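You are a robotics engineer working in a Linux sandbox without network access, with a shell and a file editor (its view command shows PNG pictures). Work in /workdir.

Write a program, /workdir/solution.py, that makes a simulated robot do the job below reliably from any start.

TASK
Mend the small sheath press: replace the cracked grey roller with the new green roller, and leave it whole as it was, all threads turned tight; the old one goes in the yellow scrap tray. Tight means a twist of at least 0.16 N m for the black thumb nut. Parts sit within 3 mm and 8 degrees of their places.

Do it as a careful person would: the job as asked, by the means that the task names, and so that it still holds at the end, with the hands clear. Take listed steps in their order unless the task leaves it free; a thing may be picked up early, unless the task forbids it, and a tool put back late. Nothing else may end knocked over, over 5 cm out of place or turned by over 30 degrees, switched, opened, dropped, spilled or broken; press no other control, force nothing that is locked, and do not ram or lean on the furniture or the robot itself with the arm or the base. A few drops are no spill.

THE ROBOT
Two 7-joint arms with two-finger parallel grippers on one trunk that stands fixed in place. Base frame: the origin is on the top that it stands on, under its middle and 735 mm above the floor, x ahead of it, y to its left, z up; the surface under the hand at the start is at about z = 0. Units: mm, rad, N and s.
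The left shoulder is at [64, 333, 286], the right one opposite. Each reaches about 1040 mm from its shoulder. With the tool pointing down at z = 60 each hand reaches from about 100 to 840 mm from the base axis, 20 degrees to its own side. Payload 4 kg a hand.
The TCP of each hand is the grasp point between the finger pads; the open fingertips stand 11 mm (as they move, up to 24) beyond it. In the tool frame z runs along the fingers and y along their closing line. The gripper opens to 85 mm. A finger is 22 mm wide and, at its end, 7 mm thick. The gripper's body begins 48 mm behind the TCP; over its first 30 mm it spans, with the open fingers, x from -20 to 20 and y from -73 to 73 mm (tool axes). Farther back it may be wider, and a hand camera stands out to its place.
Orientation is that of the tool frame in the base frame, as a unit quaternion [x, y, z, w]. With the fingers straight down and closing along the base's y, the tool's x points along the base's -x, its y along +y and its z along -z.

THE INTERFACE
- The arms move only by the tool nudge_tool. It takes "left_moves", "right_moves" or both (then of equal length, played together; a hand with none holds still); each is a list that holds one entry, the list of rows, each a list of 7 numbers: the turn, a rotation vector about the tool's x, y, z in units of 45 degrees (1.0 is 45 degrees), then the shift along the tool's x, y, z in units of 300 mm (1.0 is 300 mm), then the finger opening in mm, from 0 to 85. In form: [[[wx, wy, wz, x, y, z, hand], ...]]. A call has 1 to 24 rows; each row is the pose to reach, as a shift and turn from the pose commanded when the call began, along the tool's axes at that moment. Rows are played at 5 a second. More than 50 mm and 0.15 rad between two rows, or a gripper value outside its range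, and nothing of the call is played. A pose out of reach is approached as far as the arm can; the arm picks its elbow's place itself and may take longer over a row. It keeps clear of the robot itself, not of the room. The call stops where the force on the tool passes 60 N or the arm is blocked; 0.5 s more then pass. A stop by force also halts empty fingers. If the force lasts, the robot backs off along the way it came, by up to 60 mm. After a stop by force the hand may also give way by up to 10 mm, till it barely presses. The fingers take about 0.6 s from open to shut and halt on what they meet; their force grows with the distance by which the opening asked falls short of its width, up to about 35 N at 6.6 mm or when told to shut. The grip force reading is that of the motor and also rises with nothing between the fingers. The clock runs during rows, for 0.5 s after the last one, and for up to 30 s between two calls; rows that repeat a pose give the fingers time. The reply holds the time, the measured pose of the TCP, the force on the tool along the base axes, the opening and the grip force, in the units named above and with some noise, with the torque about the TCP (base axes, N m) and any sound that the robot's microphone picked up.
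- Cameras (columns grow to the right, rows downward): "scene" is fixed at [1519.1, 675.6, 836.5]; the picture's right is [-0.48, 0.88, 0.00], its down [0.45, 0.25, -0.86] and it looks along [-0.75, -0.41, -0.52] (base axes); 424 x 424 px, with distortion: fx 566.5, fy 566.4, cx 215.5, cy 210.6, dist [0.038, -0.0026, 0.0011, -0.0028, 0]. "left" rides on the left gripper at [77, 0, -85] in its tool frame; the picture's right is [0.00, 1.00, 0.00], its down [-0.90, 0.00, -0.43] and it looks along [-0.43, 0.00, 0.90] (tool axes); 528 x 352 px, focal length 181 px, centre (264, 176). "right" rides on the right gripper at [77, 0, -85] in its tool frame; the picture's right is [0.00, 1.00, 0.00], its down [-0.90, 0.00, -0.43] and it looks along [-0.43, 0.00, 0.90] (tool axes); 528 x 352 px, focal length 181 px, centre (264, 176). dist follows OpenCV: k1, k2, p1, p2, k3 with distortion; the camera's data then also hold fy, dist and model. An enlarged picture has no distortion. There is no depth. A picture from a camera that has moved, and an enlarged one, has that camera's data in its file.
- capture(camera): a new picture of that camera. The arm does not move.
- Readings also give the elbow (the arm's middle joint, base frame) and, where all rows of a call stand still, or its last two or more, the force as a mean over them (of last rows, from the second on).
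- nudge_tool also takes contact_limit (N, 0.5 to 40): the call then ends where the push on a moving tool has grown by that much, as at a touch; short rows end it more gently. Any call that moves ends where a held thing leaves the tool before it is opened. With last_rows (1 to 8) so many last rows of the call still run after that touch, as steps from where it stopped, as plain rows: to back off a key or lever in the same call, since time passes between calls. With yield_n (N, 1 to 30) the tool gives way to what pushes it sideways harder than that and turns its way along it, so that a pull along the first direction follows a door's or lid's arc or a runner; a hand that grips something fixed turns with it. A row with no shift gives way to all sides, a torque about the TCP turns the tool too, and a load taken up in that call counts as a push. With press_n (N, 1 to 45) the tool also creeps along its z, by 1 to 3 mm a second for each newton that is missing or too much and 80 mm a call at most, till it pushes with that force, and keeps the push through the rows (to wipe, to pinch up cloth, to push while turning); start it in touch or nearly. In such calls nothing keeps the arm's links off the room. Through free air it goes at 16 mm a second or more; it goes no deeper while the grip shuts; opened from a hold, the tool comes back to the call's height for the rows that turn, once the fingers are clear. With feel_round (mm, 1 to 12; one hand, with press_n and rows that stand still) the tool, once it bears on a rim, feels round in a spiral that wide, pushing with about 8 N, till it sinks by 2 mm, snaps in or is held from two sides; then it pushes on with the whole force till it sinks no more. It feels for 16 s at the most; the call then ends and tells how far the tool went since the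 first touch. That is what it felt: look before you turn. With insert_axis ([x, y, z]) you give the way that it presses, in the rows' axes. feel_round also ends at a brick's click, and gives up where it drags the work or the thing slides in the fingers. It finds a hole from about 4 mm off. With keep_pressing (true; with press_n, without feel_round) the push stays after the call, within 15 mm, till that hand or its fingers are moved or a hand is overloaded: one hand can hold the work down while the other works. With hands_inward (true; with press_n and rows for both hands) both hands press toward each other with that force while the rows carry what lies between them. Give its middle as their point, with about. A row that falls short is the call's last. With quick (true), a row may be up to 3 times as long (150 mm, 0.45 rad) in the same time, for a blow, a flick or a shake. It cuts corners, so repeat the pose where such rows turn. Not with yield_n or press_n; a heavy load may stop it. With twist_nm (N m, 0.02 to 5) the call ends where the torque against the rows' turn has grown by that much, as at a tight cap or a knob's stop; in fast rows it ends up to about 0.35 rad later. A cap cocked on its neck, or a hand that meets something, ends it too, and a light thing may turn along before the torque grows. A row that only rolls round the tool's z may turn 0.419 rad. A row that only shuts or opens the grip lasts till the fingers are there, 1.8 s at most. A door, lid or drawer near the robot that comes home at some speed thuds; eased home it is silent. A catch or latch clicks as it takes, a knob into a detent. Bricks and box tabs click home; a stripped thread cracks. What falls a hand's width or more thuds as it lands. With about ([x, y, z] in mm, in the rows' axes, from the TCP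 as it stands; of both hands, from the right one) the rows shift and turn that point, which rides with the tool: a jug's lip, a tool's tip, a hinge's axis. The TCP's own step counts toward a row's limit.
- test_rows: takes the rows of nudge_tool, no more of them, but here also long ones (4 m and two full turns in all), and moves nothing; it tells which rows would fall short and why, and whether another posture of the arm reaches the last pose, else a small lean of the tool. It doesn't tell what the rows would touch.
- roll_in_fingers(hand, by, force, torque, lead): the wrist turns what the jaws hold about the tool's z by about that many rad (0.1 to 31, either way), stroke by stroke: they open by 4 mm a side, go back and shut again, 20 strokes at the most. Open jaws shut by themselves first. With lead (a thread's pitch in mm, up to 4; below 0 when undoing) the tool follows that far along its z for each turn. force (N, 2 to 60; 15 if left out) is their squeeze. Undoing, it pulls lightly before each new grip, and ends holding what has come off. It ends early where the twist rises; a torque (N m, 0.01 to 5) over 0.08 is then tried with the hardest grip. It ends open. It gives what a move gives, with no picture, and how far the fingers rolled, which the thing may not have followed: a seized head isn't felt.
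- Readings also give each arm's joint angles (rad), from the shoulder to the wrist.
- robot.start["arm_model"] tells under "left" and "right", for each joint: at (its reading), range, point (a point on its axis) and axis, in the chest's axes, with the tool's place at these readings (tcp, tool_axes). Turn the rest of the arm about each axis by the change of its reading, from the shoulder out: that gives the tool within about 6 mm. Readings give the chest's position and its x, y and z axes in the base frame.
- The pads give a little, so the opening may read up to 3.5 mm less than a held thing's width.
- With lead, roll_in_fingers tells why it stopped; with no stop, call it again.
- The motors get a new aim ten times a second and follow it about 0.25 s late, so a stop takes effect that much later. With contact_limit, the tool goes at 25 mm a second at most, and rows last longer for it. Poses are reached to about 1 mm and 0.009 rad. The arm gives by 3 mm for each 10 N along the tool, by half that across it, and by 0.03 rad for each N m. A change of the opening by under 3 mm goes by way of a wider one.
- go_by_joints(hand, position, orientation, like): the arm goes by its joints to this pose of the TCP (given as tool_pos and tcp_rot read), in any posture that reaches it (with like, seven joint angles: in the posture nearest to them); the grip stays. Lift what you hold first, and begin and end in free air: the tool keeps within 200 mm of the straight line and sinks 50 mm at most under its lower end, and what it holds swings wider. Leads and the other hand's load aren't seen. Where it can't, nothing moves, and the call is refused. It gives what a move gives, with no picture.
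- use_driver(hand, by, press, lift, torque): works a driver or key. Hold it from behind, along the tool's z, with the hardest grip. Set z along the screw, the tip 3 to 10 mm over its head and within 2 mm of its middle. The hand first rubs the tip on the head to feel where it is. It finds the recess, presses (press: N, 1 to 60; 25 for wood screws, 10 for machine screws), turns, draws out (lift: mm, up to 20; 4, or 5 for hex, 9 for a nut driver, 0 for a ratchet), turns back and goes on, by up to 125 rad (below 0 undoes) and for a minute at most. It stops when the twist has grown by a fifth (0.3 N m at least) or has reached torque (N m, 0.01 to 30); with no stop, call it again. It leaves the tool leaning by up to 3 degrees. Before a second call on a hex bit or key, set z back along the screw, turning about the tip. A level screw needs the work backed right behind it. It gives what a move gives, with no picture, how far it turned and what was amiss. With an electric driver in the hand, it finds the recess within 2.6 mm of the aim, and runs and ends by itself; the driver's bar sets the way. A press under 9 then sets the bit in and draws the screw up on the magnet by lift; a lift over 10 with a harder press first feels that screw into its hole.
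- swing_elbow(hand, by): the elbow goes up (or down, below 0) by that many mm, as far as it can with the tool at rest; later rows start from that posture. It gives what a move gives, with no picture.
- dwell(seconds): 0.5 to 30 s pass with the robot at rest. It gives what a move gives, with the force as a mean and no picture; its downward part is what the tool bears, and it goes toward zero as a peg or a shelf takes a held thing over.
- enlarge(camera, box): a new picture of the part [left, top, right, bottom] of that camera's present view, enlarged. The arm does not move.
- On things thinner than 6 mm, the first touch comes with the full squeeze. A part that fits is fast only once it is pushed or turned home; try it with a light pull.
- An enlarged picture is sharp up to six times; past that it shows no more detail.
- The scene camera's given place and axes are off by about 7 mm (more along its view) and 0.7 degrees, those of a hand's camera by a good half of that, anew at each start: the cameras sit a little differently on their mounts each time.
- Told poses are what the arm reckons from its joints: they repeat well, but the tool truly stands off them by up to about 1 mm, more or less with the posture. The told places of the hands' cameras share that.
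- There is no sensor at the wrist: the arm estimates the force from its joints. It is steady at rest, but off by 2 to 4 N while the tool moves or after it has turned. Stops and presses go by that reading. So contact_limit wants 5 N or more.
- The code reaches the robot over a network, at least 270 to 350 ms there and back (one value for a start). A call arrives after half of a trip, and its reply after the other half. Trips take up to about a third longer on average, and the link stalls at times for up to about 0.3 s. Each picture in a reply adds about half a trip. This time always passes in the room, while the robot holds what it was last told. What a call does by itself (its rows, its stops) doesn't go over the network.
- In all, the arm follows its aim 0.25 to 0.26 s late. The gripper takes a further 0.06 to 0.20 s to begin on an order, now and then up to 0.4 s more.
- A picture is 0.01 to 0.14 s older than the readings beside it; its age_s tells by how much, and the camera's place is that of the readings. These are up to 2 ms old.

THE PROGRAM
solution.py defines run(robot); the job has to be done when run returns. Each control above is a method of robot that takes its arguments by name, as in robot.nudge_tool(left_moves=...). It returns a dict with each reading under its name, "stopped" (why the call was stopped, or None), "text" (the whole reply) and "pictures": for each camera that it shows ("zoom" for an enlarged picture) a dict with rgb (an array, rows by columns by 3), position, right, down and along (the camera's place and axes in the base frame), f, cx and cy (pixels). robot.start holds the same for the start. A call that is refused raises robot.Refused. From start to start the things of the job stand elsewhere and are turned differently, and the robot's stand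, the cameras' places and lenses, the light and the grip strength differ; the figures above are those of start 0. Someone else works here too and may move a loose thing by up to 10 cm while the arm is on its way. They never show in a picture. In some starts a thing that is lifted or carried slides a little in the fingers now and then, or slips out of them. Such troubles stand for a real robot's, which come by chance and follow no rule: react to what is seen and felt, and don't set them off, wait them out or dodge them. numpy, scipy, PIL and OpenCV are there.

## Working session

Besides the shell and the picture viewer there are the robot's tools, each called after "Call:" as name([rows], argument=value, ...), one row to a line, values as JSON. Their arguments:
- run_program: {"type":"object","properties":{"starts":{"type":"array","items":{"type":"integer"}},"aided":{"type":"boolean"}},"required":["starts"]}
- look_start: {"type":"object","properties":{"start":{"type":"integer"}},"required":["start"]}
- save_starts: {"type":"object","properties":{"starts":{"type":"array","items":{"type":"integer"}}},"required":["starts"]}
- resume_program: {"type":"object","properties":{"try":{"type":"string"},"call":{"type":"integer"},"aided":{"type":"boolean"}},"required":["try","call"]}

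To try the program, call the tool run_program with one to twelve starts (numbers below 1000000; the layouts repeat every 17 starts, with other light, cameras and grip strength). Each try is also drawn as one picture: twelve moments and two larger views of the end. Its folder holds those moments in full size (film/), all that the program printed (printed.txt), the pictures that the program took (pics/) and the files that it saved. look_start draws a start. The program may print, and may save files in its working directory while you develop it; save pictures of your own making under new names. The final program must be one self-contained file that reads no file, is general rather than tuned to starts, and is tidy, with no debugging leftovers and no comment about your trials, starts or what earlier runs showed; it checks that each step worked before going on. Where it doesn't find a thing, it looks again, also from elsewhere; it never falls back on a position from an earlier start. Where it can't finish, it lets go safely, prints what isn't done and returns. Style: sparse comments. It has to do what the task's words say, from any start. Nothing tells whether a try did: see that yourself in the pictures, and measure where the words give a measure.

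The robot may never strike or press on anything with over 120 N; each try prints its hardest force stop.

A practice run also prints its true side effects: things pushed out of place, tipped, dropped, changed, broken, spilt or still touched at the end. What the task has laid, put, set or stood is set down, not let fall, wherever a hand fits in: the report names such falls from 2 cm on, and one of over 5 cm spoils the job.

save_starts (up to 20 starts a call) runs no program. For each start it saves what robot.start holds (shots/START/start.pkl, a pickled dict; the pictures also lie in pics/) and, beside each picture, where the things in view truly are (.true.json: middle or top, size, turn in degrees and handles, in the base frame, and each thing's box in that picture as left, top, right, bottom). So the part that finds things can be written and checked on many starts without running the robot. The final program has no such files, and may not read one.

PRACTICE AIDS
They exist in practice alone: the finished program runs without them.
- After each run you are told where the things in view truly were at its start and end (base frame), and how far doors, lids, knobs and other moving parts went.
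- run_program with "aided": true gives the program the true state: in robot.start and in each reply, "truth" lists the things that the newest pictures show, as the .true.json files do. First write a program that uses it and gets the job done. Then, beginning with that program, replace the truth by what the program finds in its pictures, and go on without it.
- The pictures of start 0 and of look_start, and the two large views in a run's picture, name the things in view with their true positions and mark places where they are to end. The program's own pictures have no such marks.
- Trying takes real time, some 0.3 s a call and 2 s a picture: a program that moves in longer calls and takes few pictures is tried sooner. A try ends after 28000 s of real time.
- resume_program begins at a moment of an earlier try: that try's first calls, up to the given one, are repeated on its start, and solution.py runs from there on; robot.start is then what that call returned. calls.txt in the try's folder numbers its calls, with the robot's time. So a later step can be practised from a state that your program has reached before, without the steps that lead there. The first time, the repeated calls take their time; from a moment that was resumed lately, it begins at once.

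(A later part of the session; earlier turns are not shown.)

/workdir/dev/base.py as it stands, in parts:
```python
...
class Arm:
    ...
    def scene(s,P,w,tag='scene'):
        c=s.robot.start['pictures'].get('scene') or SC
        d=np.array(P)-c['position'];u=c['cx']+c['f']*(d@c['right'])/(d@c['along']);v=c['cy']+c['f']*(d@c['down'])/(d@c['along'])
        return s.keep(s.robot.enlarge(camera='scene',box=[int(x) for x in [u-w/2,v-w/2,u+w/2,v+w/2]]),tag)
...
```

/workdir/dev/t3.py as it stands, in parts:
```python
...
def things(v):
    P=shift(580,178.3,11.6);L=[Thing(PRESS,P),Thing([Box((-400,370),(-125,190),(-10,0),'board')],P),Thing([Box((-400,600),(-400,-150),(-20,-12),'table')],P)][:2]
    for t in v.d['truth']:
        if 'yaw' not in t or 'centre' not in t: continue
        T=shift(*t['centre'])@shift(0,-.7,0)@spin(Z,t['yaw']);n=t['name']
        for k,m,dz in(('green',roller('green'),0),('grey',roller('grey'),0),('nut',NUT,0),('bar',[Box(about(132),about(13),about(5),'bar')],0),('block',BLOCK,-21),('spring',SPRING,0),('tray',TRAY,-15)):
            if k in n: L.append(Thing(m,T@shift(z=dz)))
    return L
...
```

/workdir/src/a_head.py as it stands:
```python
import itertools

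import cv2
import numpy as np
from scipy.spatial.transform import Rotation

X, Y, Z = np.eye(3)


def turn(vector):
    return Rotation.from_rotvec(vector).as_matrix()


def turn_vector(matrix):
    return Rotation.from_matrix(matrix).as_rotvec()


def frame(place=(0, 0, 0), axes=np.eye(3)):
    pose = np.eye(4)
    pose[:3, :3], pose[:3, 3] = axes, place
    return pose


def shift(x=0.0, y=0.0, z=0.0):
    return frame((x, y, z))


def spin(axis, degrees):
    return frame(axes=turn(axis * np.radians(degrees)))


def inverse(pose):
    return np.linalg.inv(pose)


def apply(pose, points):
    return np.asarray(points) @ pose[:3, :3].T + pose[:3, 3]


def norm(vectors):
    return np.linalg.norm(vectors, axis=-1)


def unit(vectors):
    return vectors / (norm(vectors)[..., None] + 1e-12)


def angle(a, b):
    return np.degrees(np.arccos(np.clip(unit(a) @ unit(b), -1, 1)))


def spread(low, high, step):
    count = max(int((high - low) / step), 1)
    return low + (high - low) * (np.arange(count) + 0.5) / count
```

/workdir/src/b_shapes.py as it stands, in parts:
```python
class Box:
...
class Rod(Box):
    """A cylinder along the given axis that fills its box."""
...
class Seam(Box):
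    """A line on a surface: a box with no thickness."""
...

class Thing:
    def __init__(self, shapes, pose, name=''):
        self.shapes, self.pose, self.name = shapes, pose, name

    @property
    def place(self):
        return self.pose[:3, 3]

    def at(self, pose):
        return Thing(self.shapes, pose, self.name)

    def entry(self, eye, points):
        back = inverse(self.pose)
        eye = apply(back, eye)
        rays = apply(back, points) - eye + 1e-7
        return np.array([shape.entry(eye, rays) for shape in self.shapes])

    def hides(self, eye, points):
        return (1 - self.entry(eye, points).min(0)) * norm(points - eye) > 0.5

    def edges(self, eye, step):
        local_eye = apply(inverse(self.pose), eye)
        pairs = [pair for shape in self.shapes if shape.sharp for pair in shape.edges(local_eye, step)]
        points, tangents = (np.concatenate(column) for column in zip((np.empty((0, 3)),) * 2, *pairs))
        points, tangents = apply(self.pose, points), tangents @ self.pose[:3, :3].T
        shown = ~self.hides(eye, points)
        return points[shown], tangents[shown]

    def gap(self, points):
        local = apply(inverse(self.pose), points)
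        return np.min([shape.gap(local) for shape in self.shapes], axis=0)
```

```bash
cd /workdir; python3 - <<'E'
s=open('src/b_shapes.py').read()
i=s.index('class Thing:')
s=s[:i]+'''class Thing:
    def __init__(self, shapes, pose):
        self.shapes, self.pose = shapes, pose

    @property
    def place(self):
        return self.pose[:3, 3]

    @functools.cached_property
    def skeleton(self):
        lines = [points for shape in self.shapes for eye in 1e4 * np.eye(3) for points, _ in shape.edges(eye, 6)]
        return np.unique(np.concatenate(lines).round(1), axis=0)

    @property
    def points(self):
        return apply(self.pose, self.skeleton)

    def at(self, pose):
        twin = copy.copy(self)
        twin.pose, twin.skeleton = pose, self.skeleton
        return twin

    def entry(self, eye, points):
        back = inverse(self.pose)
        eye = apply(back, eye)
        rays = apply(back, points) - eye + 1e-7
        return np.array([shape.entry(eye, rays) for shape in self.shapes])

    def hides(self, eye, points):
        return (1 - self.entry(eye, points).min(0)) * norm(points - eye) > 0.5

    def edges(self, eye, step):
        local_eye = apply(inverse(self.pose), eye)
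        pairs = [pair for shape in self.shapes if shape.sharp for pair in shape.edges(local_eye, step)]
        points, tangents = (np.concatenate(column) for column in zip((np.empty((0, 3)),) * 2, *pairs))
        points, tangents = apply(self.pose, points), tangents @ self.pose[:3, :3].T
        shown = ~self.hides(eye, points)
        return points[shown], tangents[shown]

    def gap(self, points):
        local = apply(inverse(self.pose), points)
        return np.min([shape.gap(local) for shape in self.shapes], axis=0)

    def clear_of(self, others, margin):
        mine = self.points
        low, high = mine.min(0) - margin - 5, mine.max(0) + margin + 5
        for other in others:
            theirs = other.points
            if (theirs.min(0) > high).any() or (theirs.max(0) < low).any():
                continue
            theirs = theirs[((theirs > low) & (theirs < high)).all(1)]
            if other.gap(mine).min() < margin or self.gap(theirs).min(initial=margin) < margin:
                return False
        return True

'''
open('src/b_shapes.py','w').write(s)
s=open('src/a_head.py').read()
s=s.replace("import itertools\n","import copy\nimport functools\nimport itertools\n")
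s+='''
def grid(step, *halves):
    axes = [np.arange(-(half // step), half // step + 1) * float(step) for half in halves]
    return np.stack(np.meshgrid(*axes), -1).reshape(-1, len(halves))


def sides(*span):
    return [np.multiply(span, sign) for sign in (-1, 1)]


def about(half):
    return -half, half

'''
open('src/a_head.py','w').write(s)
E
cat > src/c_models.py <<'E'

# The press's frame has its origin on the work board, x along the rollers and the feed table towards +y.
STUD_X, SLOT_X, STUD_TOP, FRAME_TOP = 115, 78, 172, 117.7
PRESS = (
    [Box(x, y, (12, FRAME_TOP), 'blue') for x in sides(72.2, 83.8) for y in sides(12, 31.8)]
    + [Box(x, y, (102, FRAME_TOP), 'blue') for x in sides(84.2, 104.2) for y in sides(22.3, 31.8)]
    + [Box(x, about(31.8), (102, FRAME_TOP), 'blue') for x in sides(104.2, 125.8)]
    + [Box(about(109), about(49.8), (0, 12), 'blue'), Box(about(71), (24, 74), (74.6, 75.6), 'steel')]
    + [Rod(2, 4, (FRAME_TOP, STUD_TOP), at=(x, 0, 0), bevel=1) for x in about(STUD_X)]
    + [Rod(0, 20, about(66), 'steel', at=(0, 0, 56), bevel=1.5)]
)
BOARD = Box((-415, 385), (-136, 199), (-12, 0), 'board')
GROUND = [BOARD, Box((-500, 600), (-300, 210), (-40, -12))]
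CRANK_AND_CHOCKS = [Rod(0, 48, (-182, -126), at=(0, 0, 56)), Box(about(120), about(62), (0, 12))]
PEGS = [Box(x, y, (0, 22)) for x in ((278, 286), (306, 314)) for y in sides(73, 81)]
TRAY = (
    [Box(about(92), about(107), (0, 4), 'yellow', sharp=False)]
    + [Box(x, about(110), (0, 30), 'yellow') for x in sides(92, 95)]
    + [Box(about(95), y, (0, 30), 'yellow') for y in sides(107, 110)]
)
DOWN = spin(X, 180)


class Part(Thing):
    """A loose thing. Upright it has z up and is gripped along its y, with the TCP `grip` above its origin."""

    axis = None
    rider = None

    def __init__(self, name, seat=None, spot=None):
        self.name, self.seat, self.spot = name, seat, spot
        self.pose = None

    def rests(self):
        """The ways in which it may lie on level ground."""
        return [spin(Z, yaw) @ shift(z=self.base) for yaw in range(0, 180, self.yaw_step)]

    def twins(self):
        """The changes of its frame that leave it looking the same."""
        return [np.eye(4), spin(Z, 180)]

    def grasps(self):
        """Places of the tool in its frame, each with a cost."""
        return [(abs(lean) / 10, self.grasp(lean)) for lean in range(-60, 61, 10)]

    def grasp(self, lean=0, along=0, shallow=0):
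        tips = self.grip - fingertip(self.width)
        return shift(along, 0, tips + 6) @ spin(Y, lean) @ shift(z=self.grip - tips - 6 + shallow) @ DOWN


class Nut(Part):
    shapes = [Rod(2, 14.6, (-3, 8), 'black', bore=4), Rod(2, 9, (-8, -3), sharp=False)]
    axis, width, grip, base, yaw_step = 2, 29.5, 18.5, 8, 180
    entry_height, pitch = STUD_TOP + 8, 1.25

    def twins(self):
        return [spin(Z, yaw) for yaw in range(0, 360, 15)]


class Spring(Nut):
    shapes = [Rod(2, 10.8, about(10), 'red', bore=5, bevel=1)]
    width, grip, base = 21.6, 20, 10
    entry_height = 158


class Bar(Part):
    shapes = [Box(about(132), about(13), about(4.9), 'steel')] + [Rod(2, 5.2, about(4.9), at=(x, 0, 0)) for x in about(STUD_X)]
    width, grip, base, yaw_step = 26, 20.8, 5, 3
    entry_height = STUD_TOP + 5

    def grasps(self):
        return [(abs(lean) / 10 + abs(along) / 20, self.grasp(lean, along))
                for lean in range(-40, 41, 10) for along in range(-60, 61, 20)]


class Block(Part):
    shapes = (
        [Box(x, about(15.9), (5, 26), 'brass') for x in sides(7.1, 10.6)]
        + [Box(about(7.1), about(10.2), (0, 26), 'brass'), Rod(2, 3.5, (26, 42.5), 'brass')]
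    )
    width, grip, base, yaw_step = 32, 38.2, 0, 15
    entry_height, spring_seat = FRAME_TOP, shift(z=36)


class Roller(Part):
    axis, width, grip, base, yaw_step = 0, 40, 14, 20, 5
    entry_height = FRAME_TOP + 10

    def __init__(self, colour, seat, spot):
        super().__init__(f'{colour} roller', seat, spot)
        self.shapes = [Rod(0, 19.9, about(66), colour, bevel=1.5), Rod(0, 13, about(71.2)), Rod(0, 9.9, about(83.5))]

    def twins(self):
        return [twin @ spin(X, roll) for twin in super().twins() for roll in range(-36, 37, 3)]

    def grasps(self):
        return [(abs(lean) / 15 + (along / 20) ** 2 + shallow / 2, self.grasp(lean, along, shallow))
                for lean in range(-45, 46, 5) for along in range(-45, 46, 15) for shallow in (0, 3, 5)]


class Tray(Part):
    shapes = TRAY
    base, yaw_step = 0, 5


def fingertip(opening):
    return np.interp(opening, [0, 20, 30, 45, 60, 72, 85], [23.7, 23.8, 23.4, 21.6, 18.7, 15.5, 10.9])


@functools.lru_cache(None)
def hand(opening):
    half, tip = opening / 2, fingertip(opening)
    boxes = [(about(11), y, (tip - 37.3, tip - 3)) for y in sides(half, half + 6.6)]
    boxes += [(about(8), y, (tip - 3, tip)) for y in sides(half, half + 6.6)]
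    boxes += [(about(7.5), y, (tip - 37.3, tip - 8)) for y in sides(half + 6.6, half + 14)]
    boxes += [(about(14), y, (-48, tip - 36)) for y in sides(half + 3, half + 31)]
    boxes += [(about(20), about(73), (-80, -48)), (about(42), about(45), (-300, -62)), ((40, 100), about(25), (-120, -72))]
    return Thing([Box(*limits, sharp=False) for limits in boxes], np.eye(4))


def pad_seams(opening):
    half, tip = opening / 2, fingertip(opening)
    seams = []
    for sign in (-1, 1):
        inner, rubber, outer = sign * (half + np.array([0, 1.6, 6.6]))
        seams += [Seam((x, x), (y, y), (tip - 37.3, tip - 5)) for x, y in ((11, rubber), (11, outer), (-10.9, inner))]
        seams += [Seam(about(7), (inner, inner), (tip, tip)), Seam((11, 11), (rubber, outer), (tip - 37.3, tip - 37.3))]
    return seams

E
cat > src/d_vision.py <<'E'

LENS = frame((76.8, 0, -85), np.array([[0, 1, 0], [-0.9026, 0, -0.4305], [-0.4305, 0, 0.9026]]).T)
PICTURE, FOCAL = np.array([528, 352]), 180.8

# Ranges of log(red / green), log(blue / green) and log(green), all relative to the work board.
COLOURS = {
    'blue': ((-0.6, -0.15), (0.25, 0.8), (-2.2, 0.1)),
    'green': ((-1.2, -0.4), (-0.8, -0.1), (-1.8, 0.4)),
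    'red': ((0.65, 1.7), (-0.7, 0.3), (-2.8, -0.3)),
    'yellow': ((0.08, 0.32), (-1.9, -0.65), (-1.5, 0.5)),
    'brass': ((-0.05, 0.6), (-1.8, -0.45), (-2.2, 0.4)),
    'black': ((-0.1, 0.2), (-0.2, 0.3), (-3.5, -0.85)),
    'grey': ((-0.03, 0.12), (-0.08, 0.15), (-1.5, -0.2)),
    'steel': ((-0.12, 0.05), (0.03, 0.25), (-0.9, 0.8)),
    'board': ((-0.06, 0.08), (-0.14, 0.07), (-0.9, 0.6)),
}


class View:
    """An undistorted picture from the hand's camera."""

    mount = np.eye(4)
    white = np.array([170.0, 153, 123])

    def __init__(self, picture, opening):
        self.rgb = np.asarray(picture['rgb'], np.float32)
        self.tone = np.sqrt(self.rgb + 4)
        self.f, self.centre = picture['f'], np.array([picture['cx'], picture['cy']]) - 0.5
        axes = np.array([picture['right'], picture['down'], picture['along']]).T
        self.told = frame(picture['position'], Rotation.from_matrix(axes).as_matrix())
        self.tool = self.told @ inverse(LENS)
        self.hand = Thing(hand(round(opening)).shapes[:-1], self.tool)
        self.maps = {}

    @property
    def camera(self):
        return self.told @ View.mount

    @property
    def eye(self):
        return self.camera[:3, 3]

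    def pixels(self, points):
        local = apply(inverse(self.camera), points)
        return self.centre + self.f * local[..., :2] / np.maximum(local[..., 2:], 1)

    def within(self, pixels):
        return ((pixels > 3) & (pixels < np.array(self.rgb.shape[1::-1]) - 4)).all(-1)

    def scale(self, point):
        return self.f / max(apply(inverse(self.camera), point)[2], 40)

    def sample(self, image, points):
        return cv2.remap(image, np.float32(np.atleast_3d(self.pixels(points).T).T), None, cv2.INTER_LINEAR)

    def shown(self, points, others):
        keep = self.within(self.pixels(points))
        for other in [*others, self.hand]:
            keep[keep] = ~other.hides(self.eye, points[keep])
        return keep

    def outline(self, thing, others):
        """The thing's visible edge points, with their pixels and their normals in the picture."""
        scale = self.scale(thing.place)
        points, tangents = thing.edges(self.eye, np.clip(5 / scale, 1, 5))
        pixels = self.pixels(points)
        along = self.pixels(points + 0.1 * tangents) - pixels
        keep = self.shown(points, others) & (norm(along) > 0.02 * scale)
        return points[keep], pixels[keep], unit(along[keep]) @ [[0, 1], [-1, 0]]

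    def surface(self, thing, others):
        """Visible points on the thing's faces, with the colour that each should have."""
        corners = self.pixels(thing.points).clip(0, self.rgb.shape[1::-1])
        low, high = corners.min(0), corners.max(0) + 1
        pixels = (low + high) / 2 + grid(np.sqrt(np.prod(high - low) / 400), *(high - low) / 2)
        ends = apply(self.camera, np.c_[(pixels - self.centre) / self.f, np.ones(len(pixels))])
        entries = thing.entry(self.eye, ends)
        colours = np.array([shape.colour or '' for shape in thing.shapes])[entries.argmin(0)]
        hit = np.isfinite(entries.min(0)) & (colours != '')
        points = self.eye + (ends[hit] - self.eye) * entries.min(0)[hit, None]
        keep = self.shown(points, others)
        return points[keep], colours[hit][keep]

    def colour_map(self, colour):
        if colour not in self.maps:
            red, green, blue = np.log((cv2.GaussianBlur(self.rgb, None, 1) + 4) / (View.white + 4)).transpose(2, 0, 1)
            excess = 0
            for value, (low, high) in zip((red - green, blue - green, green), COLOURS[colour]):
                excess += (np.maximum(np.maximum(low - value, value - high), 0) / (0.15 * (high - low))) ** 2
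            self.maps[colour] = np.float32(np.exp(-excess))
        return self.maps[colour]

    def edge_map(self, blur):
        """Edge strength by doubled direction, spread over so many pixels."""
        key = round(2 * np.log2(max(blur, 1)))
        if key not in self.maps:
            tone = cv2.GaussianBlur(self.tone, None, 0.8)
            gx, gy = (cv2.Sobel(tone, -1, *order, ksize=3, scale=0.25) for order in ((1, 0), (0, 1)))
            field = np.stack([(gx * gx - gy * gy).sum(2), (2 * gx * gy).sum(2)], -1)
            field /= norm(field)[..., None] + 0.6 ** 2
            self.maps[key] = cv2.GaussianBlur(field, None, 2 ** (key / 2)) * 2 ** (key / 2) * 0.7
        return self.maps[key]

    def find_edges(self, pixels, normals, reach):
        """For each point, the way along its normal to the likeliest edge nearby, and that edge's strength."""
        half = int(2.5 * reach) + 4
        offsets = np.arange(-half, half + 1)
        line = pixels[:, None] + offsets[:, None] * normals[:, None]
        along = normals[:, None, ::-1] * [1, -1]
        profile = np.mean([cv2.remap(self.tone, np.float32(line + k * along), None, cv2.INTER_LINEAR, None, cv2.BORDER_REPLICATE)
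                           for k in (-2, -1, 0, 1, 2)], axis=0)
        slope = norm(profile[:, 2:] - profile[:, :-2])
        left, middle, right = slope[:, :-2], slope[:, 1:-1], slope[:, 2:]
        where = offsets[2:-2] + (0.5 * (right - left) / np.maximum(2 * middle - left - right, 1e-6)).clip(-1, 1)
        strength = np.where((middle >= left) & (middle > right), middle ** 2 / (middle ** 2 + 0.5 ** 2), 0)
        best = np.argmax(strength * np.exp(-0.5 * (where / reach) ** 2), axis=1)[:, None]
        return np.take_along_axis(where, best, 1)[:, 0], np.take_along_axis(strength, best, 1)[:, 0]

    def edge_scores(self, thing, shifts, step, others):
        points, _, normals = self.outline(thing, others)
        if len(points) < 8:
            return np.zeros(len(shifts))
        some = slice(None, None, len(points) // 120 + 1)
        points, (nx, ny) = points[some], normals[some].T
        found = self.sample(self.edge_map(0.5 * step * self.scale(thing.place)), points + shifts[:, None])
        return (found[..., 0] @ (nx * nx - ny * ny) + found[..., 1] @ (2 * nx * ny)) / len(points)

    def colour_scores(self, thing, shifts, others):
        points, colours = self.surface(thing, others)
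        some = slice(None, None, len(points) // (60 if len(shifts) > 1 else 400) + 1)
        points, colours = points[some], colours[some]
        total = np.zeros(len(shifts))
        for colour in set(colours):
            total += self.sample(self.colour_map(colour), points[colours == colour] + shifts[:, None]).sum(1)
        return total / max(len(points), 1)

    def match(self, thing, others):
        """How well the thing's outline and colours agree with the picture, from 0 to 1."""
        points, pixels, normals = self.outline(thing, others)
        if len(points) < 12:
            return 0.0
        reach = max(0.5 * self.scale(thing.place), 1.2)
        offset, strength = self.find_edges(pixels, normals, reach)
        edges = np.mean(strength * np.exp(-0.5 * (offset / reach) ** 2))
        return edges * min(1, 0.3 + self.colour_scores(thing, np.zeros((1, 3)), others)[0])

    def guesses(self, thing, poses, shifts, step, others, count):
        """The best few of the poses, each tried at all the shifts."""
        ranked = []
        for pose in poses:
            trial = thing.at(pose)
            scores = self.edge_scores(trial, shifts, step, others) * (0.3 + self.colour_scores(trial, shifts, others))
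            for _ in range(count):
                best = scores.argmax()
                ranked.append((scores[best], frame(shifts[best]) @ pose))
                scores[norm(shifts - shifts[best]) < 3 * step] = -1
        chosen = []
        for _, pose in sorted(ranked, key=lambda entry: -entry[0]):
            if all(norm(apply(pose, 20 * np.eye(3)) - apply(other, 20 * np.eye(3))).max() > 3 * step for other in chosen):
                chosen.append(pose)
            if len(chosen) == count:
                break
        return chosen

    def refine(self, thing, poses, shifts, step, slack, others, count=2):
        """The match and pose of the best fit found round the given poses."""
        trials = [thing.at(pose) for pose in self.guesses(thing, poses, shifts, step, others, count)]
        for trial in trials:
            fit([self], [trial], [slack], others, reach=step)
        return max(((self.match(trial, others), trial.pose) for trial in trials), key=lambda entry: entry[0])


def fit(views, things, slacks, others, reach, mount_slack=(0,) * 6, pads=()):
    """Moves the things, and the camera on its mount, so that their edges lie on those in the views.

    A slack holds the expected errors along and about a thing's own axes, in mm and degrees.
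    Pads are pairs of a view and the finger pads in it."""
    slack = np.ravel(np.array([*slacks, mount_slack]) * [1, 1, 1, *np.radians([1, 1, 1])])
    stiffness = 1 / np.maximum(slack, 1e-6) ** 2
    total = np.zeros(len(slack))
    sightings = [(view, thing, k) for view in views for k, thing in enumerate(things)]
    sightings += [(view, thing, len(things)) for view, thing in pads]
    for width in [*np.geomspace(reach, 0.4, 6), 0.4, 0.4]:
        rows, errors, weights = [np.zeros((0, len(slack)))], [[]], [[]]
        for view, thing, k in sightings:
            points, pixels, normals = view.outline(thing, [*things[:k], *things[k + 1:], *others])
            if not len(points):
                continue
            scale = view.scale(points.mean(0))
            offset, strength = view.find_edges(pixels, normals, max(width * scale, 1.2))
            local = apply(inverse(view.camera), points)
            pull = np.c_[normals, -(normals * local[:, :2]).sum(1) / local[:, 2]] * view.f / local[:, 2:]
            push = pull @ view.camera[:3, :3].T @ thing.pose[:3, :3]
            row = np.zeros((len(points), len(slack)))
            row[:, 6 * k:6 * k + 6] = np.c_[push, np.cross(apply(inverse(thing.pose), points), push)]
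            row[:, -6:] = -np.c_[pull, np.cross(local, pull)]
            noise = max(0.8 * width * scale, 0.8)
            rows.append(row / noise)
            errors.append(offset / noise)
            weights.append(strength / 4)
        rows, errors, weights = np.concatenate(rows), np.concatenate(errors), np.concatenate(weights)
        step = np.zeros(len(slack))
        for _ in range(4):
            weighted = rows.T * weights / (1 + (errors - rows @ step) ** 2) ** 2
            step = np.linalg.solve(weighted @ rows + np.diag(stiffness), weighted @ errors - stiffness * total)
        total += step
        *changes, mount_change = [frame(part[:3], turn(part[3:])) for part in step.reshape(-1, 6)]
        for thing, change in zip(things, changes):
            thing.pose = thing.pose @ change
        if any(mount_slack):
            View.mount = View.mount @ mount_change

E
cat > src/e_arm.py <<'E'

class Trouble(Exception):
    """A step has not worked."""


def between(start, end, roll, step):
    """Poses from start to end, for a last joint that begins at roll and is to end near the middle of its range."""
    change = start[:3, :3].T @ end[:3, :3]
    axis = np.cross(Z, change[:, 2])
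    swing = unit(axis) * np.arctan2(norm(axis), change[2, 2])
    rest = turn(-swing) @ change
    twist = np.arctan2(rest[1, 0], rest[0, 0])
    if abs(twist) > 0.6:
        twist = (twist + roll + np.pi) % (2 * np.pi) - np.pi - roll
    way = end[:3, 3] - start[:3, 3]
    count = int(max(norm(way) / step, np.hypot(twist, norm(swing)) / 0.135)) + 1
    return [frame(start[:3, 3] + way * k, start[:3, :3] @ turn(swing * k) @ turn(Z * twist * k))
            for k in np.arange(1, count + 1) / count]


class Arm:
    def __init__(self, robot, side, reading):
        self.robot, self.side = robot, side
        self.take_up(reading)
        self.opening = min(self.width, 85)
        model = robot.start['arm_model'][side]
        shoulder, elbow, wrist = np.array(model['point'])[[1, 3, 5]]
        self.shoulder = reading['chest position'] + shoulder @ np.array(reading['chest axes'])
        self.length, self.wrist = norm(elbow - shoulder) + norm(wrist - elbow), norm(model['tcp'] - wrist)

    def read(self, name):
        return np.array(self.reading[f'{self.side}_{name}'], float)

    @property
    def pose(self):
        return frame(self.read('tool_pos'), Rotation.from_quat(self.read('tcp_rot')).as_matrix())

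    @property
    def width(self):
        return float(self.read('grip_width'))

    def take_up(self, reading):
        """Goes on from a pose that the robot chose."""
        self.reading = reading
        self.aim, self.readings = self.pose, 1

    def reaches(self, pose):
        return 245 < norm(apply(pose, -self.wrist * Z) - self.shoulder) < self.length - 6

    def path(self, start, end, step):
        return between(start, end, self.read('joint angles')[6], step)

    def play(self, poses, **options):
        """Runs through the poses, and tells why it stopped short if it did."""
        for first in range(0, len(poses), 22):
            part = poses[first:first + 22]
            changes = [inverse(self.aim) @ pose for pose in part]
            rows = [[*turn_vector(change[:3, :3]) / (np.pi / 4), *change[:3, 3] / 300, self.opening] for change in changes]
            self.reading = self.robot.nudge_tool(**{f'{self.side}_moves': [np.array(rows).tolist()]}, **options)
            stop = self.reading['stopped'] or 'out of reach' in self.reading['text'] and 'out of reach'
            if stop and "row's line" in stop:
                line = [pose for pair in zip([self.aim, *part], part) for pose in self.path(*pair, 0.2)]
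                self.aim = min(line, key=lambda pose: norm(pose[:3, 3] - self.read('tool_pos')))
            elif stop or 'press_n' in options:
                self.take_up(self.reading)
            else:
                self.aim = part[-1]
            if stop:
                return stop
        return None

    def sweep(self, poses):
        """Moves through free air, where the readings also tell what pose is being commanded."""
        stop = self.play(poses)
        if stop:
            raise Trouble(f'a move was stopped ({stop})')
        self.readings += 1
        error = inverse(self.aim) @ self.pose
        self.aim = self.aim @ frame(error[:3, 3] / self.readings, turn(turn_vector(error[:3, :3]) / self.readings))

    def move(self, pose, step=40):
        self.sweep(self.path(self.aim, pose, step))

    def probe(self, pose, force, step=4):
        """Moves gently, and tells whether something was met."""
        return bool(self.play(self.path(self.aim, pose, step), contact_limit=force))

    def grip(self, opening):
        self.opening = opening
        self.play([self.aim])

    def roll(self, **settings):
        self.take_up(self.robot.roll_in_fingers(hand=self.side, **settings))
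        stop = self.reading['stopped'] or ''
        self.opening = 0 if 'still held' in stop else self.width
        return stop

    def look(self, points=None):
        """A view enlarged on the points, or of all that the camera shows."""
        size, middle = PICTURE, PICTURE / 2
        if points is not None:
            local = apply(inverse(self.pose @ LENS @ View.mount), points)
            pixels = (middle + FOCAL * local[:, :2] / np.maximum(local[:, 2:], 1)).clip(0, PICTURE)
            size = PICTURE * np.clip((np.ptp(pixels, axis=0) / PICTURE).max(), 1 / 6, 1)
            middle = ((pixels.min(0) + pixels.max(0)) / 2).clip(size / 2, PICTURE - size / 2)
        box = np.r_[middle - size / 2, middle + size / 2].round().astype(int).tolist()
        return View(self.robot.enlarge(camera=self.side, box=box)['pictures']['zoom'], self.width)

E
```

```text
(no output)
```

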